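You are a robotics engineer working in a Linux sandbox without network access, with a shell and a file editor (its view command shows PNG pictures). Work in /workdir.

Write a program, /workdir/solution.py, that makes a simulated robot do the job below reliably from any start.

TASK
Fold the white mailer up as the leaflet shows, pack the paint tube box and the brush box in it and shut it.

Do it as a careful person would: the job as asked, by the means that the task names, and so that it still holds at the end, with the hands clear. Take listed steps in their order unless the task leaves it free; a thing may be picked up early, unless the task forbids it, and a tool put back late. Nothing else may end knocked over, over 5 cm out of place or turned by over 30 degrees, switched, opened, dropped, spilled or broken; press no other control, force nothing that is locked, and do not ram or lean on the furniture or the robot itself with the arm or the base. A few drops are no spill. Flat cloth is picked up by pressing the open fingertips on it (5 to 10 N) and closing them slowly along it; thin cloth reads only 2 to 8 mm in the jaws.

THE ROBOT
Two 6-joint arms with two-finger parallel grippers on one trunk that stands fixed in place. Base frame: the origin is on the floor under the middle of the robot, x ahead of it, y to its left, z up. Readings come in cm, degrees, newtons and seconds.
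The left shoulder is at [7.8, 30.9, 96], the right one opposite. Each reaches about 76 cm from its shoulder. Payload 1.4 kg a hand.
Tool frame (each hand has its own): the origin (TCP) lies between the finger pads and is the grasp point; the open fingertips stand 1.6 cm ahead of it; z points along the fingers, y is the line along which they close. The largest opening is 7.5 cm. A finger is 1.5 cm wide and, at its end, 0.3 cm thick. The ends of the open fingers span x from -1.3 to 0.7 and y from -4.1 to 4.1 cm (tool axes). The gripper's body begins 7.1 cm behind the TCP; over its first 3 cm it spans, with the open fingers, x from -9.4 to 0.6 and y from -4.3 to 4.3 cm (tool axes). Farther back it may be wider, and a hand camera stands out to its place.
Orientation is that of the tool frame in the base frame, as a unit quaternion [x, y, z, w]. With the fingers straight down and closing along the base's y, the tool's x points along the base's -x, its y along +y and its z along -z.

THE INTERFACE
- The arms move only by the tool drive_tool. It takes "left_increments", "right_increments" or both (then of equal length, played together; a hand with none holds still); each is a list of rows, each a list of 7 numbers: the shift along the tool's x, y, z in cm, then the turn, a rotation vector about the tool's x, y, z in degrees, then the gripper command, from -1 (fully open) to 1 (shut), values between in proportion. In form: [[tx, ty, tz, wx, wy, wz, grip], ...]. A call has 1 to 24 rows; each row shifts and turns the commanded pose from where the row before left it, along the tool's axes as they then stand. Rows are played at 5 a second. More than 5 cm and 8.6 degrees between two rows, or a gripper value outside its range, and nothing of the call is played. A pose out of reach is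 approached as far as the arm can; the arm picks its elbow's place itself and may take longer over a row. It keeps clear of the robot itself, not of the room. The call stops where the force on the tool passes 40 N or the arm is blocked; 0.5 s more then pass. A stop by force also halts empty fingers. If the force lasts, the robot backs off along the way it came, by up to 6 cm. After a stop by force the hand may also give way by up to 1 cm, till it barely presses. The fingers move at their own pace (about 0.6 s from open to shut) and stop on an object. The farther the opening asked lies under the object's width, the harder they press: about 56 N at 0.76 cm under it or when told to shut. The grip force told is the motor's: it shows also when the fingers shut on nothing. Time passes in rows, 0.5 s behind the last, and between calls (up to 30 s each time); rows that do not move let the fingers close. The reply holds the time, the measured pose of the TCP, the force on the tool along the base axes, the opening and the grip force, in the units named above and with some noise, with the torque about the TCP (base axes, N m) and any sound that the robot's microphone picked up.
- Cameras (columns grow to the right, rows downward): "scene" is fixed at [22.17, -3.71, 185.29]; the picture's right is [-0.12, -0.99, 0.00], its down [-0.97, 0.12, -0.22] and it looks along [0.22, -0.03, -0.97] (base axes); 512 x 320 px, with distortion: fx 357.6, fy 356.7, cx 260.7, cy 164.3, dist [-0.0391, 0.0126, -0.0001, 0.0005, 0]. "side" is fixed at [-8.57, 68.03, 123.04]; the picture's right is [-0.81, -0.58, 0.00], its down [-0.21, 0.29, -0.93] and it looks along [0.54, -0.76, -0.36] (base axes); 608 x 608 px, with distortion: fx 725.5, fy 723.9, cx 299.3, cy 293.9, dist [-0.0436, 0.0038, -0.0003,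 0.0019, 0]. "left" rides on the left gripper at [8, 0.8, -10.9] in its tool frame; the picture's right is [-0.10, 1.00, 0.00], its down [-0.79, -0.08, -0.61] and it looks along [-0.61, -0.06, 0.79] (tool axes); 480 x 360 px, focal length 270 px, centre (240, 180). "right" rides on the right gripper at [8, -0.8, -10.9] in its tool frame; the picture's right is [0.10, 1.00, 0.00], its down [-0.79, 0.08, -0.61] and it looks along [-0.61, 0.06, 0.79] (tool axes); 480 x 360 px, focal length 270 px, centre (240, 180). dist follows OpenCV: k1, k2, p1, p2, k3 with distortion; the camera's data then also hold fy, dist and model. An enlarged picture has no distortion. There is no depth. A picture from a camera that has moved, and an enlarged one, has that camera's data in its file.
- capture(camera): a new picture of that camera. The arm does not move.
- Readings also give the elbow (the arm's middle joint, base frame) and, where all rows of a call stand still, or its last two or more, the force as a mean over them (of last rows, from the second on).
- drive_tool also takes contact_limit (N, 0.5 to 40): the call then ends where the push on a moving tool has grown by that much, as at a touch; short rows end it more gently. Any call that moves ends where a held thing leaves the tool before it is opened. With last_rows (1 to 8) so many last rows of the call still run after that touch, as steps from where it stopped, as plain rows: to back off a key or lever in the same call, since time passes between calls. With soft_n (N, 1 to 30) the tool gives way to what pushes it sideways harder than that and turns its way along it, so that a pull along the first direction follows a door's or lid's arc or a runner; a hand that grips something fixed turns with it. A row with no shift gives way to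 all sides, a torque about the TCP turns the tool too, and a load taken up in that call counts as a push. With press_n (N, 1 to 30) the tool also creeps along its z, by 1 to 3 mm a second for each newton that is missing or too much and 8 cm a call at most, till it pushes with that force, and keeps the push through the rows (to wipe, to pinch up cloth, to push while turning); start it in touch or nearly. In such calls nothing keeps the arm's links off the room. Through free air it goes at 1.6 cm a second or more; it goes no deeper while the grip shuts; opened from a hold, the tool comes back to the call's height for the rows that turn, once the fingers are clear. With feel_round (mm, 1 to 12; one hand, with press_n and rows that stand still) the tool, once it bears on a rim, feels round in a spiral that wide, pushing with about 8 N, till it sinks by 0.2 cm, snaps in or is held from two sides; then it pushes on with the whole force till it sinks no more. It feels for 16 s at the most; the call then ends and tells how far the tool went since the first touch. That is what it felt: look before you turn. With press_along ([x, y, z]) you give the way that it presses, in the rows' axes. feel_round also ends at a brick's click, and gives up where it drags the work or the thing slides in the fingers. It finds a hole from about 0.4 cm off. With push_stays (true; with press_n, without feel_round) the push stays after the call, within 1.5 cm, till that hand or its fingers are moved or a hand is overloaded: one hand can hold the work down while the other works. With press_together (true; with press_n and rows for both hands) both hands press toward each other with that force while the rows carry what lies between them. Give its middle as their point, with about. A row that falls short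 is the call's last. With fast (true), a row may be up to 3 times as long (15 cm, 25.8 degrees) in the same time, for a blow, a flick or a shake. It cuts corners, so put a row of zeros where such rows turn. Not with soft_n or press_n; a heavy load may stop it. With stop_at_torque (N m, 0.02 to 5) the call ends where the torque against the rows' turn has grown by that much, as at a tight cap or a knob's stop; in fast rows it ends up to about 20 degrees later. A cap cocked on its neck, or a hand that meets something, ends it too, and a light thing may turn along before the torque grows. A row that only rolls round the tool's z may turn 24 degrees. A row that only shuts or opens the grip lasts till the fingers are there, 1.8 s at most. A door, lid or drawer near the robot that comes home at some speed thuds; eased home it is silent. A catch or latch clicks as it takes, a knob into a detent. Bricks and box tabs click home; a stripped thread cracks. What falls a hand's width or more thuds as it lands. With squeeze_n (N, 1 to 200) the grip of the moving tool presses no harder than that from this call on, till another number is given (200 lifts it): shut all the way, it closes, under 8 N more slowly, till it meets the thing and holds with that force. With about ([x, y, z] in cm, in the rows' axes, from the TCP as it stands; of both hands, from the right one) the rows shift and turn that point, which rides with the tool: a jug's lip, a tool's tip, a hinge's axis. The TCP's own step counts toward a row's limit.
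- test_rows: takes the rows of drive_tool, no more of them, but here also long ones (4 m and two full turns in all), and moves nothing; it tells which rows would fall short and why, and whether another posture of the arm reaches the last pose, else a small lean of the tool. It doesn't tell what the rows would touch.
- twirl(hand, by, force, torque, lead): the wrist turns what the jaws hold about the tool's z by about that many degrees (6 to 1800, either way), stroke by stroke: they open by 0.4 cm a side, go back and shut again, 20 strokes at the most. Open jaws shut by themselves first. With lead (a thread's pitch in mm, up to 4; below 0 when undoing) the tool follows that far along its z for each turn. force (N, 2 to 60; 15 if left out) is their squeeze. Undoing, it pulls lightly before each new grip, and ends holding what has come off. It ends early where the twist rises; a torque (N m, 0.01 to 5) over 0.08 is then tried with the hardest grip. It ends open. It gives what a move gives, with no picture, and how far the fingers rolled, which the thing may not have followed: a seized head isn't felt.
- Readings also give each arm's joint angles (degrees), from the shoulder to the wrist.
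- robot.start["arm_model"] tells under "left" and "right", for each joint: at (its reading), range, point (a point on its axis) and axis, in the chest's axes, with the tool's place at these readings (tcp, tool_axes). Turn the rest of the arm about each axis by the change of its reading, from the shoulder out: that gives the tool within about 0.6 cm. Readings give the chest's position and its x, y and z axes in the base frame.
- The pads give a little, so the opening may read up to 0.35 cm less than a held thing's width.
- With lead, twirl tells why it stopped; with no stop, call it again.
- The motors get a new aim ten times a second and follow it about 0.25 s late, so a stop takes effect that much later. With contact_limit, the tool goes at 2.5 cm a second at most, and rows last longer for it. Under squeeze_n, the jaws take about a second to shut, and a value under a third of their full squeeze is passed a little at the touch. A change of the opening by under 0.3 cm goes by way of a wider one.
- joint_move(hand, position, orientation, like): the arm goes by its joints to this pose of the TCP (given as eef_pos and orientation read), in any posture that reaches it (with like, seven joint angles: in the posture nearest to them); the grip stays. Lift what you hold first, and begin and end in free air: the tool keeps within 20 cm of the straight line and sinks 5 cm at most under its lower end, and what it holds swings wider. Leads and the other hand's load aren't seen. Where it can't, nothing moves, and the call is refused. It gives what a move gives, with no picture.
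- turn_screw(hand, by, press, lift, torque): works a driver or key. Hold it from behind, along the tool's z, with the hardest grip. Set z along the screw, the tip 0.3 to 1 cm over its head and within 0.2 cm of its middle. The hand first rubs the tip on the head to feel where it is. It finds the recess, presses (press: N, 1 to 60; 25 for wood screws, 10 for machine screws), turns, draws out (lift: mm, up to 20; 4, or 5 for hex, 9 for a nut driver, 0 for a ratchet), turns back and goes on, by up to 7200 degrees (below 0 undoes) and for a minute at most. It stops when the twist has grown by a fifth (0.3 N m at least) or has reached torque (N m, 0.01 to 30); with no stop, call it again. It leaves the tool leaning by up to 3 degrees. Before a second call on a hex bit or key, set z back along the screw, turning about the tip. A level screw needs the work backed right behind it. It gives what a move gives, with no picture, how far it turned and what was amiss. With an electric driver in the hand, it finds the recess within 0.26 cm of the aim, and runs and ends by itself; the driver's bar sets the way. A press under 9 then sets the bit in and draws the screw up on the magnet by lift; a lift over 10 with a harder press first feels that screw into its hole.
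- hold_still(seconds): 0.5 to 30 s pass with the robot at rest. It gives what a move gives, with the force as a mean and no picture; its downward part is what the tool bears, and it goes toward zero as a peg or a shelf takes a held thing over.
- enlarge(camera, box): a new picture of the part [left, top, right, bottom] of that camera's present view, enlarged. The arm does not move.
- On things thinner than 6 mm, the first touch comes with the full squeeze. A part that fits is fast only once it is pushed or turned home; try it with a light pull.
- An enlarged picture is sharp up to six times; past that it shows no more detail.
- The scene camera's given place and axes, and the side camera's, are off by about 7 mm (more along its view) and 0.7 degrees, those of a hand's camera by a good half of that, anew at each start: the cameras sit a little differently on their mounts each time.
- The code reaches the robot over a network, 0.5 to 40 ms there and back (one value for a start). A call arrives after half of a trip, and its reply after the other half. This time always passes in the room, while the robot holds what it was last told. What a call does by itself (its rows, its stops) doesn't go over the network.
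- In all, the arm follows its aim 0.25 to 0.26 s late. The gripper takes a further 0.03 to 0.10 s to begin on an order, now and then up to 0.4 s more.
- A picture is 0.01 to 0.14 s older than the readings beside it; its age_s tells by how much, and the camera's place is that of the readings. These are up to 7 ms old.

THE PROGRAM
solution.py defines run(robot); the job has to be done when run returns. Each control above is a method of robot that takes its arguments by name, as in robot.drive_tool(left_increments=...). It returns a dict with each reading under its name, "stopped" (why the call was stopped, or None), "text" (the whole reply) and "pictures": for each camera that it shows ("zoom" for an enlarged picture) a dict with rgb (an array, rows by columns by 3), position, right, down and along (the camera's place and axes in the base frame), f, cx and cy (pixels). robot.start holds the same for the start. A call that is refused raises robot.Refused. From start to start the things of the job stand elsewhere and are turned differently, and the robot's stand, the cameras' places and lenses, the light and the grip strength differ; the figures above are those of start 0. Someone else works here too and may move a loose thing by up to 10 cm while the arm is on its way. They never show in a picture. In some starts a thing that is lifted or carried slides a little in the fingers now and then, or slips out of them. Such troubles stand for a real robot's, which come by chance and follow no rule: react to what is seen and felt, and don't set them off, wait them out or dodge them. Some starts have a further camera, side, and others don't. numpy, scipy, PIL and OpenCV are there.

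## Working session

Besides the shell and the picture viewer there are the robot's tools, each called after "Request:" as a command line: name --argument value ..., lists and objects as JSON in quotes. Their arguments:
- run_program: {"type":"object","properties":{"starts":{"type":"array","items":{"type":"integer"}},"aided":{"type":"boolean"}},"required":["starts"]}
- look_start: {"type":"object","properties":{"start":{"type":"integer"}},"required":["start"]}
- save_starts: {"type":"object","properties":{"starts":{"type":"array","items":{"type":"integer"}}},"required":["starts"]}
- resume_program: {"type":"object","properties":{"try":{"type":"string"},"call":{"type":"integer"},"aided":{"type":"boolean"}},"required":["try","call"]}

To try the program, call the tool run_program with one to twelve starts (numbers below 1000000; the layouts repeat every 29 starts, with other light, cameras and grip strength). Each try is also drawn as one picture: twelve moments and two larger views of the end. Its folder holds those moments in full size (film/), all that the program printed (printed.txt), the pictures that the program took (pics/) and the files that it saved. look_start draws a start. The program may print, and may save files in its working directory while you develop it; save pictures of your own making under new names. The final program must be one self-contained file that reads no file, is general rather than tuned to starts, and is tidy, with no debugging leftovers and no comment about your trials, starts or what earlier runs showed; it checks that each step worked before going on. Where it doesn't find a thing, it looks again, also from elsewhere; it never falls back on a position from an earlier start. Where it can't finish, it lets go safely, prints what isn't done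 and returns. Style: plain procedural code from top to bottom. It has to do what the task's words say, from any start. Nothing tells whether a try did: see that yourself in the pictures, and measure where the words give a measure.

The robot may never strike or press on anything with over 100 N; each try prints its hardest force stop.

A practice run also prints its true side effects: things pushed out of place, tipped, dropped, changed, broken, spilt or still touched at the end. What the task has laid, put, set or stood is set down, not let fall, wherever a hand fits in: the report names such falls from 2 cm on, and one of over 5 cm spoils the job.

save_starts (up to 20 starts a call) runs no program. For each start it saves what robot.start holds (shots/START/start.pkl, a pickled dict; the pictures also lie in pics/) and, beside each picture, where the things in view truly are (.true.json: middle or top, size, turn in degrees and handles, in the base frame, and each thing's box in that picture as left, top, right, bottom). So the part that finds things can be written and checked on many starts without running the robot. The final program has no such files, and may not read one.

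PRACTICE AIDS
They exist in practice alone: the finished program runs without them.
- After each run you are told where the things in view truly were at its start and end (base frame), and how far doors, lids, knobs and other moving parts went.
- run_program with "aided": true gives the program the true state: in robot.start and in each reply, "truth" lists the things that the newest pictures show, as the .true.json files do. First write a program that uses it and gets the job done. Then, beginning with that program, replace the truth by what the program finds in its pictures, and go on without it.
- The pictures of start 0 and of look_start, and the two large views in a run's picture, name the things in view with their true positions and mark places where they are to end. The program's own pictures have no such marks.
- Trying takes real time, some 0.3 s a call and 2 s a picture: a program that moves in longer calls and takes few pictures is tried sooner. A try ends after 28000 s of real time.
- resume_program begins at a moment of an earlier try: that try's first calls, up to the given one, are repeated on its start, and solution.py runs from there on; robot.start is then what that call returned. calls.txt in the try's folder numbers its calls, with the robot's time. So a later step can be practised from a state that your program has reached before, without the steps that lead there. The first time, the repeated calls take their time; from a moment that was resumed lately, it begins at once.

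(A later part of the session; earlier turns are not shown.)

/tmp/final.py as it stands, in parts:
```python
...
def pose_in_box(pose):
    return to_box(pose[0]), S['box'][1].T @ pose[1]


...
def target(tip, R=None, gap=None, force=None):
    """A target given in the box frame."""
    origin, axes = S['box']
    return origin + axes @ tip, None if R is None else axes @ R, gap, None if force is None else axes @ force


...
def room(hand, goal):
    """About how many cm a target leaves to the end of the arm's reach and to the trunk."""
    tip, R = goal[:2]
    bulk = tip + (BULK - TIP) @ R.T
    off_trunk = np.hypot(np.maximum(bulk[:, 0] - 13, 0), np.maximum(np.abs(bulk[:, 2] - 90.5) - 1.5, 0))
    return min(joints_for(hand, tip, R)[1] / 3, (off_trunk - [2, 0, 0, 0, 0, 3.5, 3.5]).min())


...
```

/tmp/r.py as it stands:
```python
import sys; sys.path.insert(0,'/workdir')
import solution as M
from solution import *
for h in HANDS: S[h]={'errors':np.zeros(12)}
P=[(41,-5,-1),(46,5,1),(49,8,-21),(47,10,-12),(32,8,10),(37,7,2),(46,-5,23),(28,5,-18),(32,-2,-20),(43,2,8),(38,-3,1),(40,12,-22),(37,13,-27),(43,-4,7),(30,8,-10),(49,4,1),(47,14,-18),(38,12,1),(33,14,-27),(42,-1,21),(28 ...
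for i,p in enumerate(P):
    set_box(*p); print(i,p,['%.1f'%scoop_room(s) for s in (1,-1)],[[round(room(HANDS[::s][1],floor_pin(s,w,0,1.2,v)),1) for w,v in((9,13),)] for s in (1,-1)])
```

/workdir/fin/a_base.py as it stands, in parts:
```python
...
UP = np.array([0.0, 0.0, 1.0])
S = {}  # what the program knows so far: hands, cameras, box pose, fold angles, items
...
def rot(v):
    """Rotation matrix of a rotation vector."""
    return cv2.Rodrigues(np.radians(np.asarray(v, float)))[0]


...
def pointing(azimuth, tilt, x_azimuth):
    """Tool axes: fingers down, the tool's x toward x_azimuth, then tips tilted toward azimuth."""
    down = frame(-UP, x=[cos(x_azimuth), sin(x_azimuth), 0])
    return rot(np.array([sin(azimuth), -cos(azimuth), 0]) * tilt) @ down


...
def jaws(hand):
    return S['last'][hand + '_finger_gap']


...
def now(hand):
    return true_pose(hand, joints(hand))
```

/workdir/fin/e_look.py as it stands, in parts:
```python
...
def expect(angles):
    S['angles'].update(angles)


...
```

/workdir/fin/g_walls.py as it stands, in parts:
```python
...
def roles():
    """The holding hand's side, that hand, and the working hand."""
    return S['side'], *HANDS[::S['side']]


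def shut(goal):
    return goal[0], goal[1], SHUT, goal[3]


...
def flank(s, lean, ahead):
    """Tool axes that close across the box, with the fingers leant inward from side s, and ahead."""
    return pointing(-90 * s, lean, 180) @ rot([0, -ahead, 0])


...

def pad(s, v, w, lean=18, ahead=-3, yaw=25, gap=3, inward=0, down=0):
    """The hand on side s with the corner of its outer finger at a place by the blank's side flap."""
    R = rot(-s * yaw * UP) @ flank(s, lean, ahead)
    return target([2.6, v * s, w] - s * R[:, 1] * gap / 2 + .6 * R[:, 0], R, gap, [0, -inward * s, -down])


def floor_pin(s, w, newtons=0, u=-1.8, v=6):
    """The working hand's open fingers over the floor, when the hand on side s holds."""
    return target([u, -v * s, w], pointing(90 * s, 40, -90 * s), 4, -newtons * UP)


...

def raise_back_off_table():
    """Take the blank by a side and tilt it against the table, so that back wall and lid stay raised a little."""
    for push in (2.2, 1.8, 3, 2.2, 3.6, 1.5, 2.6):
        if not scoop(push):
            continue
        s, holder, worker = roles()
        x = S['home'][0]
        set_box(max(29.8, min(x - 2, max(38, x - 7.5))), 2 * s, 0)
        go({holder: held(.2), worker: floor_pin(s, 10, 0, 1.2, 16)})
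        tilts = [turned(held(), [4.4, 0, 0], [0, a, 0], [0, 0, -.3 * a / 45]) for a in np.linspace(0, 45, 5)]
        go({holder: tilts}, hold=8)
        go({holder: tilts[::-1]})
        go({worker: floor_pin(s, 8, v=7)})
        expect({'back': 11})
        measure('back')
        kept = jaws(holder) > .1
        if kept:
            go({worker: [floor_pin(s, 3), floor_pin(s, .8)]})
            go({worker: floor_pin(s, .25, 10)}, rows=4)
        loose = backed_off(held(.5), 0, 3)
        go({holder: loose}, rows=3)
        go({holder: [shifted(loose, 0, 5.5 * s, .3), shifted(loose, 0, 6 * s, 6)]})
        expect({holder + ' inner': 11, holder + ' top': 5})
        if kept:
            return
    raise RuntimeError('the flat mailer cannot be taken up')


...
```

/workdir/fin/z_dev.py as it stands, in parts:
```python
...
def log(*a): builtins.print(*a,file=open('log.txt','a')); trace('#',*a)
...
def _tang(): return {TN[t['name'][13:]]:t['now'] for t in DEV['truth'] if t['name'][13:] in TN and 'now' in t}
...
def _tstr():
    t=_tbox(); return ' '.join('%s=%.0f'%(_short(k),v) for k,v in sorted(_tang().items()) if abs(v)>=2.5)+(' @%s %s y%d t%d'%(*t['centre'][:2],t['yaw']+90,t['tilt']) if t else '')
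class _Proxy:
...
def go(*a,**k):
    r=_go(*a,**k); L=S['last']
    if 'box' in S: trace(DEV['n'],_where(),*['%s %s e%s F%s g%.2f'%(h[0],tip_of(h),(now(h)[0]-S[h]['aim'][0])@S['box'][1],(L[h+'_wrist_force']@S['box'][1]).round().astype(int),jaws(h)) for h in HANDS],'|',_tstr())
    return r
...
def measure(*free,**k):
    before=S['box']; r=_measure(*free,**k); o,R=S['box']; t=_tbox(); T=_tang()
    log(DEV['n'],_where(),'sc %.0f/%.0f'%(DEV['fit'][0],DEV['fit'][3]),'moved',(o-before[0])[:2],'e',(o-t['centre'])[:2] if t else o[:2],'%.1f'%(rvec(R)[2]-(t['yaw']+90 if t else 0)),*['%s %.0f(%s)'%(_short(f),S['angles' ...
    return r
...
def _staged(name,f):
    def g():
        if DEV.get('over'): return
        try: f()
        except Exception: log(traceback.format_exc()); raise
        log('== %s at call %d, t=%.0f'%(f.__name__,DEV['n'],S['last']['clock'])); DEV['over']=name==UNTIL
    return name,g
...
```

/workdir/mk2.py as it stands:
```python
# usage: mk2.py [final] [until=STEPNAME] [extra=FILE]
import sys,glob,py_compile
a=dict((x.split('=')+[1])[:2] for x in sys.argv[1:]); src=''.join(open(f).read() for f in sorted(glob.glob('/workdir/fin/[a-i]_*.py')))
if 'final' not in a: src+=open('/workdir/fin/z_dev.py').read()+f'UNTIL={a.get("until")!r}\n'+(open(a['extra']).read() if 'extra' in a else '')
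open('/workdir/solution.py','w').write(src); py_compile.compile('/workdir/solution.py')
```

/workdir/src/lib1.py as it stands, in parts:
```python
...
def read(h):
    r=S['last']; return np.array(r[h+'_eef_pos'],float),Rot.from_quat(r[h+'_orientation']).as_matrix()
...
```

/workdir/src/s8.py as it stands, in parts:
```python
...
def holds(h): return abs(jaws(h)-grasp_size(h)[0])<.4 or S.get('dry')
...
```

```bash
cd /workdir; for s in 064_start0 064_start3; do echo == $s; grep -E 'scoop' runs/$s/trace.txt | head -13 | cut -c1-190; done; grep exp_scoop runs/063_start3/trace.txt | sed -n 3,9p | cut -c1-190; grep '^[0-9]* ? ' runs/063_start3/trace.txt | sed -n 3,12p | cut -c1-190
```

```text
== 064_start0
34 scoop:5 l [1.2 6.  7. ] e[-0.  0. -0.] F[0 0 0] g4.00 r [  1.5 -18.8   4.7] e[ 0.1 -0.   0.2] F[-1 -1  0] g3.04 |  @41.1 -4.9 y-1 t0
# 37 scoop:7 sc 157/0 moved [-0. -0.] e [-0.6  0.5] 0.9 |  @41.1 -4.9 y-1 t0
38 scoop:10 l [1.1 6.  0.9] e[-0.1  0.  -0.1] F[ 0 -1  0] g4.00 r [  1.3 -18.5   1.2] e[-0.1 -0.   0.1] F[0 0 1] g3.04 |  @41.1 -4.9 y-1 t0
39 scoop:11 l [0.9 6.2 0.4] e[-0.3  0.2  0.2] F[-2  1 12] g4.00 r [  1.3 -18.3   0.6] e[-0.1  0.   0.1] F[-1 -2  4] g3.03 |  @41.1 -4.9 y-1 t0
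40 scoop:13 l [0.9 6.2 0.4] e[-0.3  0.2  0.1] F[-1 -1 12] g4.00 r [  1.5 -17.9   0.6] e[-0.  -0.5  0.1] F[-1 -4  4] g3.03 |  @41.1 -4.9 y-1 t0
41 scoop:14 l [0.9 6.2 0.4] e[-0.3  0.2  0.2] F[-1  1 13] g4.00 r [  1.8 -14.2   6.1] e[-0.2  0.6  0.2] F[2 0 0] g3.01 |  @41.1 -4.9 y-1 t0
42 scoop:16 l [0.9 6.2 0.4] e[-0.3  0.2  0.2] F[-1  1 13] g4.00 r [  1.6 -13.1   2.6] e[-0.5 -0.  -0.3] F[-1 -1  1] g3.01 |  @41.1 -4.9 y-1 t0
43 scoop:18 l [0.9 6.2 0.4] e[-0.3  0.2  0.1] F[ 0  1 13] g4.00 r [  2.3 -14.5   0.6] e[ 0.2 -0.   0.1] F[-1  1  0] g0.03 |  @41.1 -4.9 y-1 t0
44 scoop:19 l [1.1 6.  7. ] e[-0.1  0.   0. ] F[ 0  0 -1] g4.00 r [  2.3 -14.5   0.6] e[ 0.3 -0.   0.1] F[0 1 1] g0.03 |  @41.1 -4.9 y-1 t0
45 scoop:21 l [1.1 6.  7. ] e[-0.1  0.   0. ] F[ 0 -1  0] g4.00 r [  2.2 -15.9   7. ] e[ 0.1 -0.1  0. ] F[-1  0 -1] g3.00 |  @41.1 -5.0 y0 t0
46 scoop:5 l [1. 6. 7.] e[-0.2  0.  -0. ] F[-1  0  1] g4.00 r [  1.4 -18.8   4.6] e[-0.1 -0.   0.1] F[-3  0  0] g3.00 |  @41.1 -5.0 y0 t0
# 49 scoop:7 sc 157/0 moved [ 0.  -0.1] e [-0.6  0.4] 0.2 |  @41.1 -5.0 y0 t0
50 scoop:10 l [1.  6.1 1.1] e[-0.2  0.1  0.1] F[0 0 1] g4.00 r [  1.4 -18.6   1.1] e[-0.  -0.1 -0. ] F[1 0 1] g3.00 |  @41.1 -5.0 y0 t0
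== 064_start3
34 scoop:5 l [1.1 5.9 7.1] e[-0.1 -0.1  0.1] F[-1 -1  1] g3.99 r [  1.4 -18.7   4.6] e[-0.1  0.1  0.1] F[-2 -1  1] g3.09 |  @46.5 9.5 y-12 t0
# 37 scoop:7 sc 214/0 moved [-0. -0.] e [ 0.3 -0.1] 0.5 |  @46.5 9.5 y-12 t0
38 scoop:10 l [1.2 6.1 1.2] e[-0.   0.1  0.2] F[0 0 0] g3.99 r [  1.5 -18.4   1.2] e[0.1 0.  0.1] F[-1  0  1] g3.09 |  @46.5 9.5 y-12 t0
39 scoop:11 l [0.9 6.1 0.5] e[-0.3  0.1  0.2] F[-2  0 13] g4.00 r [  1.6 -18.3   0.5] e[0.1 0.  0. ] F[-1 -1  2] g3.09 |  @46.5 9.5 y-12 t0
40 scoop:13 l [0.9 6.1 0.5] e[-0.3  0.1  0.2] F[-4  1 13] g4.00 r [  1.5 -17.5   0.5] e[-0. -0.  0.] F[-2 -3  1] g3.08 |  @46.5 9.5 y-12 t0
41 scoop:14 l [0.9 6.1 0.5] e[-0.3  0.1  0.2] F[-2 -1 12] g4.00 r [  2.1 -13.9   6.5] e[0.  0.9 0.7] F[1 1 0] g3.04 |  @46.5 9.5 y-12 t0
42 scoop:16 l [0.9 6.1 0.5] e[-0.3  0.1  0.2] F[-3  1 12] g4.00 r [  2.  -13.2   2.8] e[-0.1 -0.1 -0.1] F[-1  0  1] g3.04 |  @46.5 9.5 y-12 t0
43 scoop:18 l [0.9 6.1 0.5] e[-0.3  0.1  0.2] F[-2  0 12] g4.00 r [  2.  -14.5   0.4] e[-0.  -0.1 -0.1] F[0 0 0] g0.00 |  @46.5 9.5 y-12 t0
44 scoop:19 l [1.1 5.8 7. ] e[-0.1 -0.2  0. ] F[ 0  0 -1] g4.00 r [  2.  -14.5   0.4] e[-0.  -0.1 -0.1] F[-1 -1  0] g0.00 |  @46.5 9.5 y-12 t0
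45 scoop:21 l [1.2 5.8 7.1] e[-0.  -0.2  0.1] F[-1  1  0] g4.00 r [  2.1 -15.7   7. ] e[0.  0.1 0.1] F[ 1  1 -2] g3.01 |  @46.5 9.4 y-12 t0
46 scoop:5 l [1.3 6.1 7.1] e[0.1 0.1 0.1] F[1 0 0] g4.00 r [  1.3 -18.8   4.6] e[-0.1 -0.1  0.1] F[-3 -1 -1] g3.01 |  @46.5 9.4 y-12 t0
# 49 scoop:7 sc 216/0 moved [ 0. -0.] e [ 0.3 -0. ] 0.5 |  @46.5 9.4 y-12 t0
50 scoop:10 l [1.  5.9 1. ] e[-0.2 -0.1 -0. ] F[ 0 -1  1] g4.00 r [  1.4 -18.4   1.1] e[-0.1  0.1  0.1] F[-1 -1  2] g3.01 |  @46.5 9.4 y-12 t0
39 ? l [0.9 6.1 0.4] e[-0.3  0.1  0.2] F[-1  2 14] g3.99 r [  1.7 -18.4   4.4] e[-0.   0.1  0.1] F[-2 -1  1] g3.03 |  @46.5 9.5 y-12 t0
40 ? l [0.9 6.1 0.4] e[-0.3  0.1  0.2] F[-1  1 14] g3.99 r [  1.7 -18.1   0.9] e[0.1 0.  0.1] F[0 0 1] g3.03 |  @46.5 9.5 y-12 t0
41 ? l [0.9 6.1 0.4] e[-0.3  0.1  0.2] F[ 0  2 13] g3.99 r [  1.9 -17.7   0.2] e[ 0.2  0.3 -0. ] F[-1  0  3] g3.03 |  @46.5 9.5 y-12 t0
42 ? l [0.9 6.1 0.4] e[-0.3  0.1  0.2] F[-1  1 14] g3.99 r [  1.7 -17.2   0.3] e[ 0.1 -0.   0. ] F[ 1 -3  2] g3.04 |  @46.5 9.5 y-12 t0
43 ? l [0.9 6.1 0.4] e[-0.3  0.1  0.2] F[-2  0 13] g3.98 r [  1.8 -17.1   1.9] e[ 0.1  0.  -0.1] F[ 1 -3 -1] g3.03 | Rin=3 Rout=6 Rtop=4 @46.5 9.5 y-12 t0
44 ? l [0.9 6.1 0.4] e[-0.3  0.1  0.2] F[-3  0 12] g3.98 r [  1.8 -16.3   3.4] e[-0.2  0.8  0.6] F[0 0 0] g3.02 |  @46.5 9.5 y-12 t0
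45 ? l [0.9 6.1 0.4] e[-0.3  0.1  0.2] F[-2  1 13] g3.98 r [  2.1 -19.8   4.6] e[ 0.  -0.   0.1] F[ 1  1 -1] g3.02 |  @46.5 9.5 y-12 t0
46 ? l [0.9 6.1 0.4] e[-0.3  0.1  0.2] F[-2 -1 13] g3.98 r [  1.1 -18.4   0.7] e[-0.5 -0.3 -0.1] F[-1 -1  0] g3.02 |  @46.5 9.5 y-12 t0
47 ? l [0.9 6.1 0.4] e[-0.3  0.1  0.2] F[-2  0 12] g3.98 r [  1.8 -17.7   0.3] e[ 0.2  0.2 -0. ] F[0 0 3] g3.02 |  @46.5 9.5 y-12 t0
48 ? l [0.9 6.1 0.4] e[-0.3  0.1  0.2] F[-2  1 13] g3.98 r [  1.8 -17.2   0.3] e[ 0.1 -0.  -0. ] F[ 0 -4  1] g3.03 |  @46.5 9.5 y-12 t0
```

```bash
cd /workdir; cat > /tmp/x1.py <<'EOF'
def exp_scoop():
    S['side']=s=max((1,-1),key=scoop_room); _,holder,worker=roles()
    go({holder:pad(s,19.8,4),worker:floor_pin(s,7,0,1.2)},step=3.5,turn=8); measure()
    go({worker:floor_pin(s,1,0,1.2)}); go({worker:floor_pin(s,.25,10,1.2)},rows=4)
    e=lambda:(now(holder)[0]-S[holder]['aim'][0])@S['box'][1]*[1,s,1]
    V={'old':(8,15,2.5,[(18.35,1.8,8,-3,15),(18.35,1.8,8,30,15),(18.35,1.8,50,30,0)]),
       'high':(8,15,2.5,[(18.3,1.8,8,-3,15),(17.8,3.2,8,-3,15),(17.8,3.2,8,30,15),(17.8,3.2,50,30,0)]),
       'low':(8,15,2.5,[(18.45,.8,8,-3,15),(18.45,.8,8,30,15),(18.45,.8,50,30,0)]),
       'lean15':(15,15,2.5,[(18.35,1.8,15,-3,15),(18.35,1.8,15,30,15),(18.35,1.8,50,30,0)]),
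       'sq3.5':(8,15,3.5,[(18.35,1.8,8,-3,15),(18.35,1.8,8,30,15),(18.35,1.8,50,30,0)]),
       'sq1.6':(8,15,1.6,[(18.35,1.8,8,-3,15),(18.35,1.8,8,30,15),(18.35,1.8,50,30,0)]),
       'blend':(8,15,2.5,[(18.4,.7,10,0,15),(18.35,1.4,25,30,15),(18.35,1.4,50,30,0)]),
       'up4':(8,15,2.5,[(18.3,1.8,8,-3,15),(17.4,4,8,-3,15)]),
       'up4b':(18,25,2.2,[(18.3,1.8,18,-3,25),(17.4,4,18,-3,25)]),
       }
    for rep in range(2):
      for name,(lean,yaw,sq,way) in V.items():
        go({holder:[pad(s,19.6,2,lean,-3,yaw),pad(s,19.4,.6,lean,-3,yaw)]},turn=8)
        go({holder:[pad(s,19.3,0,lean,-3,yaw),pad(s,19.3,0,lean,-3,yaw,down=2)]+[pad(s,v,0,lean,-3,yaw,3,sq*k,2) for v,k in ((18.8,.3),(18.45,1))]},rows=2)
        e0=e(); T=_tang(); r0=[T.get(holder+k) for k in (' outer',' top',' inner')]
        go({holder:[pad(s,18.45,0,lean,-3,yaw,3,sq)]+[pad(s,*w,3,sq) for w in way]},step=.6,turn=8)
        log('T',s,name,r0,e0,e(),'|',_tstr().split('@')[0])
        go({holder:[pad(s,21,way[-1][1],*way[-1][2:]),pad(s,19,4,25,15,0),pad(s,14.3,1.5,25,15,0),pad(s,14.3,.3,25,15,0,down=4),pad(s,14.3,.3,25,15,0,down=4),pad(s,15,2,25,15,0)]},turn=8)
STEPS=[STEPS[0],_staged('x',exp_scoop)]
EOF
python3 mk2.py extra=/tmp/x1.py
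```

```text
(no output)
```

Request:
run_program --starts '[60,0,8]' --aided true

```text
start 60: the program ran to its end; ended at 247 s after 102 calls; force stops 0; side effects: mailer is still touched; picture: runs/065_start60/film.png
truly, at the start (base frame, cm): white mailer middle [48.6, 7.9, 74.1], turned -111.0 degrees; paint tube box middle [59.6, -8.8, 76.0], turned -159.0 degrees; white mailer inside top [48.9, 7.8, 74.3], turned -111.0 degrees; brush box middle [48.8, 35.7, 75.5], turned -42.0 degrees; white mailer right inner wall middle [42.8, -7.3, 74.1], turned to -0.0 degrees (shut 90.0, open 0.0); white mailer left front ear middle [45.8, 19.5, 74.1], turned to -0.0 degrees (shut 90.0, open 0.0); white mailer right wall top middle [43.8, -4.8, 74.1], turned to -0.0 degrees (shut 90.0, open 0.0)
truly, at the end (base frame, cm): white mailer middle [48.6, 8.0, 74.1], turned -111.0 degrees; paint tube box middle [59.6, -8.8, 76.0], turned -159.0 degrees; white mailer inside top [48.9, 7.9, 74.3], turned -111.0 degrees; brush box middle [48.8, 35.7, 75.5], turned -42.0 degrees; white mailer right wall top middle [43.8, -4.7, 74.2], turned to -0.3 degrees (shut 90.0, open 0.0); white mailer left outer wall middle [52.4, 18.1, 74.2], turned to 0.1 degrees (shut 90.0, open 0.0); white mailer right inner wall middle [42.8, -7.2, 74.2], turned to 0.3 degrees (shut 90.0, open 0.0); white mailer right outer wall middle [44.8, -2.1, 74.2], turned to 0.0 degrees (shut 90.0, open 0.0); white mailer left back ear middle [58.3, 14.9, 74.2], turned to 0.1 degrees (shut 90.0, open 0.0); white mailer left wall top middle [53.4, 20.8, 74.2], turned to -0.0 degrees (shut 90.0, open 0.0); white mailer right back ear middle [51.4, -3.5, 74.2], turned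 to -0.0 degrees (shut 90.0, open 0.0); white mailer left front ear middle [45.8, 19.6, 74.2], turned to 0.0 degrees (shut 90.0, open 0.0); white mailer left inner wall middle [54.3, 23.3, 74.2], turned to -0.0 degrees (shut 90.0, open 0.0); white mailer back wall middle [55.0, 5.6, 74.2], turned to 0.0 degrees (shut 90.0, open 0.0); white mailer right front ear middle [38.8, 1.2, 74.2], turned to -0.0 degrees (shut 90.0, open 0.0); white mailer front wall middle [42.2, 10.4, 74.2], turned to 0.0 degrees (shut 90.0, open 0.0)
truly, parts that move: white mailer right inner wall turns from 90 (shut) to 0 (open) degrees: -0 at the start, -0.1 to 5.2 on the way, 0.3 at the end; white mailer left front ear turns from 90 (shut) to 0 (open) degrees: -0 at the start, -0 to -0 on the way, 0 at the end; white mailer right wall top turns from 90 (shut) to 0 (open) degrees: -0 at the start, -0.4 to 5.8 on the way, -0.3 at the end; white mailer front wall turns from 90 (shut) to 0 (open) degrees: 0 at the start, 0 to 0 on the way, 0 at the end; white mailer right front ear turns from 90 (shut) to 0 (open) degrees: -0 at the start, -0 to -0 on the way, -0 at the end; white mailer left outer wall turns from 90 (shut) to 0 (open) degrees: -0 at the start, -0 to 0.1 on the way, 0.1 at the end; white mailer left wall top turns from 90 (shut) to 0 (open) degrees: -0 at the start, -0 to -0 on the way, -0 at the end; white mailer left inner wall turns from 90 (shut) to 0 (open) degrees: 0 at the start, 0 to 0 on the way, -0 at the end
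The mailer is folded, packed and shut.

start 0: the program ran to its end; ended at 222 s after 89 calls; force stops 0; side effects: mailer is still touched; picture: runs/065_start0/film.png
truly, at the start (base frame, cm): white mailer middle [41.1, -4.9, 74.1], turned -91.0 degrees; paint tube box middle [55.9, -25.3, 76.0], turned -133.0 degrees; white mailer inside top [41.5, -4.9, 74.3], turned -91.0 degrees; brush box middle [56.6, 11.4, 75.5], turned -61.0 degrees; white mailer right inner wall middle [40.9, -21.2, 74.1], turned to 0.0 degrees (shut 90.0, open 0.0); white mailer left inner wall middle [41.3, 11.4, 74.1], turned to -0.0 degrees (shut 90.0, open 0.0); white mailer left wall top middle [41.2, 8.7, 74.1], turned to -0.0 degrees (shut 90.0, open 0.0); white mailer right wall top middle [40.9, -18.5, 74.1], turned to -0.0 degrees (shut 90.0, open 0.0)
truly, at the end (base frame, cm): white mailer middle [41.2, -4.8, 74.1], turned -90.0 degrees; paint tube box middle [55.9, -25.3, 76.0], turned -133.0 degrees; white mailer inside top [41.6, -4.8, 74.3], turned -90.0 degrees; brush box middle [56.6, 11.4, 75.5], turned -61.0 degrees; white mailer left wall top middle [41.3, 8.8, 74.2], turned to -0.3 degrees (shut 90.0, open 0.0); white mailer right outer wall middle [41.2, -15.6, 74.2], turned to 0.1 degrees (shut 90.0, open 0.0); white mailer left inner wall middle [41.3, 11.5, 74.2], turned to 0.3 degrees (shut 90.0, open 0.0); white mailer left outer wall middle [41.3, 6.0, 74.2], turned to 0.0 degrees (shut 90.0, open 0.0); white mailer right back ear middle [47.9, -14.7, 74.2], turned to 0.1 degrees (shut 90.0, open 0.0); white mailer right wall top middle [41.2, -18.4, 74.2], turned to -0.0 degrees (shut 90.0, open 0.0); white mailer left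 back ear middle [47.9, 5.0, 74.2], turned to -0.0 degrees (shut 90.0, open 0.0); white mailer right front ear middle [34.5, -14.6, 74.2], turned to 0.0 degrees (shut 90.0, open 0.0); white mailer right inner wall middle [41.2, -21.1, 74.2], turned to -0.0 degrees (shut 90.0, open 0.0); white mailer back wall middle [48.1, -4.8, 74.2], turned to 0.0 degrees (shut 90.0, open 0.0); white mailer left front ear middle [34.6, 5.1, 74.2], turned to -0.0 degrees (shut 90.0, open 0.0); white mailer front wall middle [34.4, -4.8, 74.2], turned to -0.0 degrees (shut 90.0, open 0.0)
truly, parts that move: white mailer right inner wall turns from 90 (shut) to 0 (open) degrees: 0 at the start, 0 to 0 on the way, -0 at the end; white mailer left inner wall turns from 90 (shut) to 0 (open) degrees: -0 at the start, -0.1 to 4.6 on the way, 0.3 at the end; white mailer left wall top turns from 90 (shut) to 0 (open) degrees: -0 at the start, -0.4 to 5.3 on the way, -0.3 at the end; white mailer right wall top turns from 90 (shut) to 0 (open) degrees: -0 at the start, -0 to -0 on the way, -0 at the end; white mailer right front ear turns from 90 (shut) to 0 (open) degrees: -0 at the start, -0 to -0 on the way, 0 at the end; white mailer right outer wall turns from 90 (shut) to 0 (open) degrees: -0 at the start, -0 to 0.1 on the way, 0.1 at the end; white mailer front wall turns from 90 (shut) to 0 (open) degrees: 0 at the start, 0 to 0 on the way, -0 at the end; white mailer left front ear turns from 90 (shut) to 0 (open) degrees: -0 at the start, -0 to -0 on the way, -0 at the end
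The mailer is folded, packed and shut.

start 8: the program ran to its end; ended at 223 s after 89 calls; force stops 0; side effects: mailer is still touched; picture: runs/065_start8/film.png
truly, at the start (base frame, cm): white mailer middle [31.9, -2.1, 74.1], turned -110.0 degrees; paint tube box middle [48.9, -19.6, 76.0], turned -148.0 degrees; white mailer inside top [32.2, -2.2, 74.3], turned -110.0 degrees; brush box middle [49.1, 18.2, 75.5], turned -14.0 degrees; white mailer left inner wall middle [37.3, 13.3, 74.1], turned to -0.0 degrees (shut 90.0, open 0.0); white mailer left wall top middle [36.4, 10.7, 74.1], turned to -0.0 degrees (shut 90.0, open 0.0); white mailer left outer wall middle [35.5, 8.1, 74.1], turned to -0.0 degrees (shut 90.0, open 0.0); white mailer left front ear middle [28.9, 9.4, 74.1], turned to -0.0 degrees (shut 90.0, open 0.0); white mailer left back ear middle [41.5, 5.0, 74.1], turned to 0.0 degrees (shut 90.0, open 0.0); white mailer left lid wing middle [47.6, 1.8, 74.1], turned to 0.0 degrees (shut 90.0, open 0.0); white mailer front wall middle [25.4, 0.2, 74.1], turned to 0.0 degrees (shut 90.0, open 0.0); white mailer back wall middle [38.3, -4.4, 74.1], turned to -0.0 degrees (shut 90.0, open 0.0); white mailer lid middle [44.6, -6.6, 74.1], turned to -0.0 degrees (shut 90.0, open 0.0); white mailer tuck flap middle [50.6, -8.7, 74.1], turned to -0.0 degrees (shut 90.0, open 0.0); white mailer right front ear middle [22.3, -9.1, 74.1], turned to -0.0 degrees (shut 90.0, open 0.0); white mailer right outer wall middle [28.3, -12.3, 74.1], turned to -0.0 degrees (shut 90.0, open 0.0)
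truly, at the end (base frame, cm): white mailer middle [32.1, -1.7, 74.1], turned -109.0 degrees; paint tube box middle [48.9, -19.6, 76.0], turned -148.0 degrees; white mailer inside top [32.5, -1.9, 74.3], turned -109.0 degrees; brush box middle [49.2, 18.2, 75.5], turned -15.0 degrees; white mailer right outer wall middle [28.6, -12.0, 74.2], turned to 0.1 degrees (shut 90.0, open 0.0); white mailer left wall top middle [36.6, 11.1, 74.2], turned to -0.3 degrees (shut 90.0, open 0.0); white mailer left inner wall middle [37.4, 13.7, 74.2], turned to 0.3 degrees (shut 90.0, open 0.0); white mailer left outer wall middle [35.7, 8.5, 74.2], turned to 0.0 degrees (shut 90.0, open 0.0); white mailer right back ear middle [35.3, -13.2, 74.2], turned to 0.1 degrees (shut 90.0, open 0.0); white mailer right wall top middle [27.7, -14.6, 74.2], turned to -0.0 degrees (shut 90.0, open 0.0); white mailer left back ear middle [41.7, 5.4, 74.2], turned to -0.0 degrees (shut 90.0, open 0.0); white mailer right front ear middle [22.6, -8.9, 74.2], turned to 0.0 degrees (shut 90.0, open 0.0); white mailer back wall middle [38.6, -4.0, 74.2], turned to 0.0 degrees (shut 90.0, open 0.0); white mailer right inner wall middle [26.8, -17.2, 74.2], turned to -0.0 degrees (shut 90.0, open 0.0); white mailer left front ear middle [29.0, 9.7, 74.2], turned to -0.0 degrees (shut 90.0, open 0.0); white mailer front wall middle [25.7, 0.5, 74.2], turned to 0.0 degrees (shut 90.0, open 0.0)
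truly, parts that move: white mailer left inner wall turns from 90 (shut) to 0 (open) degrees: -0 at the start, -0 to 1.3 on the way, 0.3 at the end; white mailer left wall top turns from 90 (shut) to 0 (open) degrees: -0 at the start, -0.5 to 1.1 on the way, -0.3 at the end; white mailer left outer wall turns from 90 (shut) to 0 (open) degrees: -0 at the start, -0 to 0.8 on the way, 0 at the end; white mailer left front ear turns from 90 (shut) to 0 (open) degrees: -0 at the start, -0 to -0 on the way, -0 at the end; white mailer left back ear turns from 90 (shut) to 0 (open) degrees: 0 at the start, 0 to 0 on the way, -0 at the end; white mailer left lid wing turns from 90 (shut) to 0 (open) degrees: 0 at the start, 0 to 0 on the way, 0 at the end; white mailer front wall turns from 90 (shut) to 0 (open) degrees: 0 at the start, 0 to 0 on the way, 0 at the end; white mailer back wall turns from 90 (shut) to 0 (open) degrees: -0 at the start, -0 to 0.1 on the way, 0 at the end
The mailer is folded, packed and shut.
```

```bash
cd /workdir; grep -hE '^T|Error' runs/065_start*/log.txt | sort -s -k3,3
```

```text
T 1 blend [0.0, -0.3, 0.3] [-0.2 -0.1 -0.1] [-0.2 -0.2  0. ] | Lin=3 Lout=6 Ltop=4 
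T 1 blend [0.0, -0.3, 0.3] [ 0.2 -0.1 -0.1] [-0.2 -0.2  0.2] | Lin=4 Lout=7 Ltop=4 
T -1 blend [0.0, -0.3, 0.3] [-0.1 -0.1 -0.1] [-0.1 -0.2  0.1] | Rin=3 Rout=6 Rtop=3 
T -1 blend [0.0, -0.4, 0.4] [-0.3 -0.1 -0.1] [-0.2 -0.1  0.2] | Rin=3 Rout=5 Rtop=3 
T 1 blend [0.0, -0.4, 0.4] [-0.1  0.1  0.1] [-0.8 -0.9  0.4] |  
T 1 blend [0.2, -0.5, 0.4] [-0.3  0.2  0.2] [-1.  -1.   0.8] |  
T 1 high [0.0, -0.3, 0.3] [ 0.1 -0.1 -0.1] [-0.4 -0.7  0.3] |  
T 1 high [0.0, -0.3, 0.3] [-0.  -0.1 -0.1] [-0.4 -0.9  0.5] |  
T -1 high [0.1, -0.4, 0.3] [ 0.1 -0.1 -0.1] [-0.1 -0.9  0.9] |  
T -1 high [0.0, -0.3, 0.3] [-0.1 -0.1 -0.1] [-0.3 -1.   0.9] |  
T 1 high [0.0, -0.4, 0.4] [-0.   0.1  0.1] [-0.7 -0.9  0.2] |  
T 1 high [0.0, -0.4, 0.3] [-0.   0.2  0.1] [-0.9 -0.9  0.4] |  
T 1 lean15 [0.0, -0.2, 0.2] [ 0.  -0.1 -0.1] [-0.5 -0.8  0.4] |  
T 1 lean15 [0.0, -0.3, 0.3] [-0.1 -0.1 -0.1] [-0.4 -0.8  0.3] |  
T -1 lean15 [0.0, -0.3, 0.2] [ 0.1 -0.1 -0.1] [-0.  -1.   0.9] |  
T -1 lean15 [0.0, -0.1, 0.1] [-0.1 -0.1 -0.1] [-0.3 -0.9  1. ] |  
T 1 lean15 [0.0, -0.4, 0.3] [0.  0.1 0.1] [-0.9 -0.9  0.3] |  
T 1 lean15 [0.0, -0.4, 0.4] [-0.2  0.3  0.1] [-1.2 -1.   0.4] |  
T 1 low [0.0, -0.3, 0.2] [-0.  -0.1 -0.1] [ 0.2  0.4 -0.2] |  
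T 1 low [0.0, -0.3, 0.2] [ 0.1 -0.1 -0.1] [-0.2 -0.3  0.1] | Lout=5 
T -1 low [0.0, -0.4, 0.3] [-0.1 -0.1 -0.1] [0.5 0.5 0. ] |  
T -1 low [0.0, -0.4, 0.3] [-0.1 -0.2 -0.1] [0.3 0.4 0. ] |  
T 1 low [0.0, -0.3, 0.3] [0. 0. 0.] [0.1 0.1 0.2] |  
T 1 low [0.0, -0.3, 0.2] [-0.1  0.2  0.1] [-0.6 -0.9  0.6] |  
T 1 old [-0.0, -0.0, -0.0] [-0.1 -0.1 -0.1] [-0.3 -0.2 -0. ] | Lin=4 Lout=8 Ltop=4 
T 1 old [0.0, -0.3, 0.3] [-0.  -0.1 -0.1] [-0.3 -0.3  0.2] | Lin=4 Lout=8 Ltop=5 
T -1 old [-0.0, -0.0, -0.0] [ 0.1 -0.1 -0.2] [ 0.1 -0.2  0.2] | Rin=4 Rout=7 Rtop=5 
T -1 old [0.0, -0.3, 0.3] [-0.3 -0.1 -0.1] [-0.2 -1.1  0.9] |  
T 1 old [-0.0, -0.0, -0.0] [-0.  -0.1  0.1] [-0.5 -0.9  0.3] |  
T 1 old [0.0, -0.4, 0.4] [0.1 0.2 0.1] [-0.8 -0.9  0.6] |  
T 1 sq1.6 [0.0, -0.3, 0.3] [-0.1 -0.1 -0.1] [-0.3 -0.5  0.2] |  
T 1 sq1.6 [0.0, -0.3, 0.3] [ 0.  -0.1 -0. ] [-0.2 -0.5  0.3] |  
T -1 sq1.6 [0.0, -0.4, 0.3] [ 0.   0.1 -0.1] [-0.1 -0.6  0.6] |  
T -1 sq1.6 [0.0, -0.3, 0.3] [-0.1 -0.1 -0.1] [-0.3 -0.6  0.7] |  
T 1 sq1.6 [0.0, -0.4, 0.4] [0.2 0.2 0. ] [-0.5 -0.5  0.3] |  
T 1 sq1.6 [0.0, -0.3, 0.2] [-0.2  0.2  0.1] [-0.6 -0.6  0.8] |  
T 1 sq3.5 [0.0, -0.4, 0.3] [ 0.1 -0.2 -0.1] [-0.2 -0.4  0.2] | Lin=4 Lout=8 Ltop=5 
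T 1 sq3.5 [0.0, -0.4, 0.3] [-0.1 -0.1 -0.1] [-0.3 -0.4  0.2] | Lin=5 Lout=8 Ltop=5 
T -1 sq3.5 [0.0, -0.4, 0.3] [ 0.  -0.2 -0.1] [-0.1 -1.3  1.3] |  
T -1 sq3.5 [0.0, -0.4, 0.3] [-0.1 -0.2 -0.1] [-0.1 -0.4  0.4] | Rin=5 Rout=7 Rtop=6 
T 1 sq3.5 [0.0, -0.4, 0.4] [-0.1  0.   0.1] [-0.8 -1.2  0.5] |  
T 1 sq3.5 [0.0, -0.4, 0.4] [-0.2  0.2  0.1] [-0.8 -1.2  0.9] |  
T 1 up4 [0.0, -0.3, 0.3] [ 0.2 -0.1 -0.1] [ 0.3 -1.4  0.1] |  
T 1 up4 [0.0, -0.3, 0.3] [ 0.1 -0.1 -0. ] [-0.1 -1.3  0.3] |  
T -1 up4 [0.1, -0.4, 0.3] [-0.1 -0.1 -0.1] [ 0.3 -1.5  0.3] |  
T -1 up4 [0.1, -0.3, 0.2] [-0.2 -0.2 -0.1] [ 0.2 -1.5  0.5] |  
T 1 up4 [0.0, -0.4, 0.4] [-0.1  0.1  0.1] [-0.2 -1.2  0.3] |  
T 1 up4 [0.1, -0.5, 0.4] [-0.3  0.2  0.1] [-0.4 -1.2  0.7] |  
T 1 up4b [0.0, -0.2, 0.2] [ 0.2 -0.  -0.1] [ 0.1 -1.1  0.1] |  
T 1 up4b [0.0, -0.2, 0.2] [ 0.1 -0.  -0.1] [ 0.1 -1.1  0.1] |  
T -1 up4b [0.0, -0.3, 0.3] [ 0.1 -0.1 -0.1] [ 0.3 -1.2  0.3] |  
T -1 up4b [0.0, -0.3, 0.2] [-0.  -0.1 -0.1] [ 0.3 -1.1  0.3] |  
T 1 up4b [0.0, -0.3, 0.2] [-0.1  0.2  0.1] [-0.2 -1.2  0.4] |  
T 1 up4b [0.0, -0.4, 0.3] [-0.3  0.3  0.2] [-0.3 -1.2  0.7] |  
```

```bash
cd /workdir; python3 - <<'EOF'
p='fin/g_walls.py'; t=open(p).read()
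a=t.index('def pad('); b=t.index('def raise_back_off_table(')
new='''def pad(s, v, w, lean=8, ahead=-3, yaw=15, gap=3, inward=0, down=0, u=2.8):
    """The hand on side s with the corner of its outer finger at a place by the blank's side flap."""
    R = rot(-s * yaw * UP) @ flank(s, lean, ahead)
    return target([u, v * s, w] - s * R[:, 1] * gap / 2 + .6 * R[:, 0], R, gap, [0, -inward * s, -down])


def floor_pin(s, w, newtons=0, u=-1.8, v=6):
    """The working hand's open fingers over the floor, when the hand on side s holds."""
    return target([u, -v * s, w], pointing(90 * s, 40, -90 * s), 4, -newtons * UP)


def scoop_room(s):
    holder, worker = HANDS[::s]
    return min(4, *(room(worker, floor_pin(s, w, 0, 1.2)) for w in (0, 7)),
               *(room(holder, pad(s, *each)) for each in ((19.8, 4), (19, 0), (18, 1.4, 25, 30), (15, 1, 50, 30, 0))))


def scoop(u, lean, push):
    """With the floor pinned, get the jaws on to a side flap. A finger pressed against the flap's edge flips it
    up once, after which it stays just off the table; the second time the finger rolls in under it."""
    def edge(v, w, *angles, **forces):
        return pad(s, v, w, *angles, u=u, **forces)

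    for _ in range(3):
        S['side'] = max((1, -1), key=lambda s: scoop_room(s) + .01 * s * (S['box'][0][1] - 2))
        s, holder, worker = roles()
        go({holder: pad(s, 19.8, 4), worker: floor_pin(s, 7, 0, 1.2)}, step=3.5, turn=8)
        before = S['box'][0]
        measure()
        if np.linalg.norm(S['box'][0] - before) < 1.5:
            break
    go({holder: edge(19.5, .6), worker: floor_pin(s, 1, 0, 1.2)})
    go({holder: [edge(19.3, 0), edge(19.3, 0, down=2), edge(18.8, 0, inward=.8, down=2),
                 edge(18.45, 0, inward=2.5, down=2)], worker: [floor_pin(s, .25, f, 1.2) for f in (5, 10)]}, rows=2)
    go({holder: [edge(18.45, 0, inward=2.5), edge(18.35, 1.5, inward=2.5), edge(19.6, 1.2, lean)]}, step=.8, turn=8)
    go({holder: [edge(19.5, 0, lean), edge(19.3, 0, lean, down=2), edge(18.8, 0, lean, inward=.8, down=2),
                 edge(18.45, 0, lean, inward=push, down=2)]}, rows=2)
    go({holder: [edge(*each, inward=push) for each in ((18.45, 0, lean), (18.4, .7, lean + 2, 0),
                                                       (18.35, 1.4, lean + 15, 30), (18.2, 1.6, 50, 30, 0))]},
       step=.7, turn=8)
    go({holder: [edge(v, w, 50, 30, 0, inward=1) for v, w in ((17, 2.4), (15.5, 1.8), (14.8, 1))]}, step=.7)
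    closing = [pad(s, 14.8, .6, 50, 30, 0, gap, u=2.6) for gap in (2.4, 1.8, 1.2, .6, .3)]
    go({holder: closing[:-1] + [shut(closing[-1])]}, rows=2, hold=2)
    go({worker: [floor_pin(s, 1, 0, 1.2), floor_pin(s, 7, 0, 1.2)]})
    if jaws(holder) < .1:
        go({holder: [pad(s, 14.8, 1.5, 50, 30, 0), pad(s, 17, 6, 50, 30, 0)]})
        return False
    expect({holder + ' inner': 22, holder + ' top': 16})
    measure()
    S['grip'] = pose_in_box(now(holder))
    return True


'''
t=t[:a]+new+t[b:]
t=t.replace('''    for push in (2.2, 1.8, 3, 2.2, 3.6, 1.5, 2.6):
        if not scoop(push):''','''    for manner in ((2.8, 16, 2.5), (3.1, 10, 3.2), (2.5, 12, 2.2)) * 3:
        if not scoop(*manner):''')
open(p,'w').write(t)
p='fin/z_dev.py'; t=open(p).read()
t=t.replace("if abs(v)>=2.5)","if abs(v)>=(2.5 if 'grip' in S else .7))")
open(p,'w').write(t)
EOF
python3 mk2.py; python3 /tmp/r.py | cut -c1-40 | paste - - - -
```

```text
0 (41, -5, -1) ['4.0', '4.0'] [[np.float	1 (46, 5, 1) ['4.0', '4.0'] [[np.float64	2 (49, 8, -21) ['-17.4', '2.5'] [[np.flo	3 (47, 10, -12) ['-1.0', '4.0'] [[np.flo
4 (32, 8, 10) ['3.1', '4.0'] [[np.float6	5 (37, 7, 2) ['4.0', '4.0'] [[np.float64	6 (46, -5, 23) ['4.0', '-11.0'] [[np.flo	7 (28, 5, -18) ['4.0', '-5.5'] [[np.floa
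8 (32, -2, -20) ['4.0', '-5.1'] [[np.flo	9 (43, 2, 8) ['4.0', '4.0'] [[np.float64	10 (38, -3, 1) ['4.0', '4.0'] [[np.float	11 (40, 12, -22) ['4.0', '3.1'] [[np.flo
12 (37, 13, -27) ['4.0', '1.0'] [[np.flo	13 (43, -4, 7) ['4.0', '4.0'] [[np.float	14 (30, 8, -10) ['4.0', '2.3'] [[np.floa	15 (49, 4, 1) ['4.0', '-1.2'] [[np.float
16 (47, 14, -18) ['-7.0', '3.1'] [[np.fl	17 (38, 12, 1) ['4.0', '4.0'] [[np.float	18 (33, 14, -27) ['4.0', '0.6'] [[np.flo	19 (42, -1, 21) ['4.0', '1.4'] [[np.floa
20 (28, -5, 25) ['-5.2', '4.0'] [[np.flo	21 (28, 14, 25) ['-2.1', '2.8'] [[np.flo	22 (50, 14, 25) ['-21.5', '-45.3'] [[np.	23 (50, -6, -27) ['-37.4', '-13.8'] [[np
24 (28, -5, -27) ['4.0', '-49.9'] [[np.f			
```

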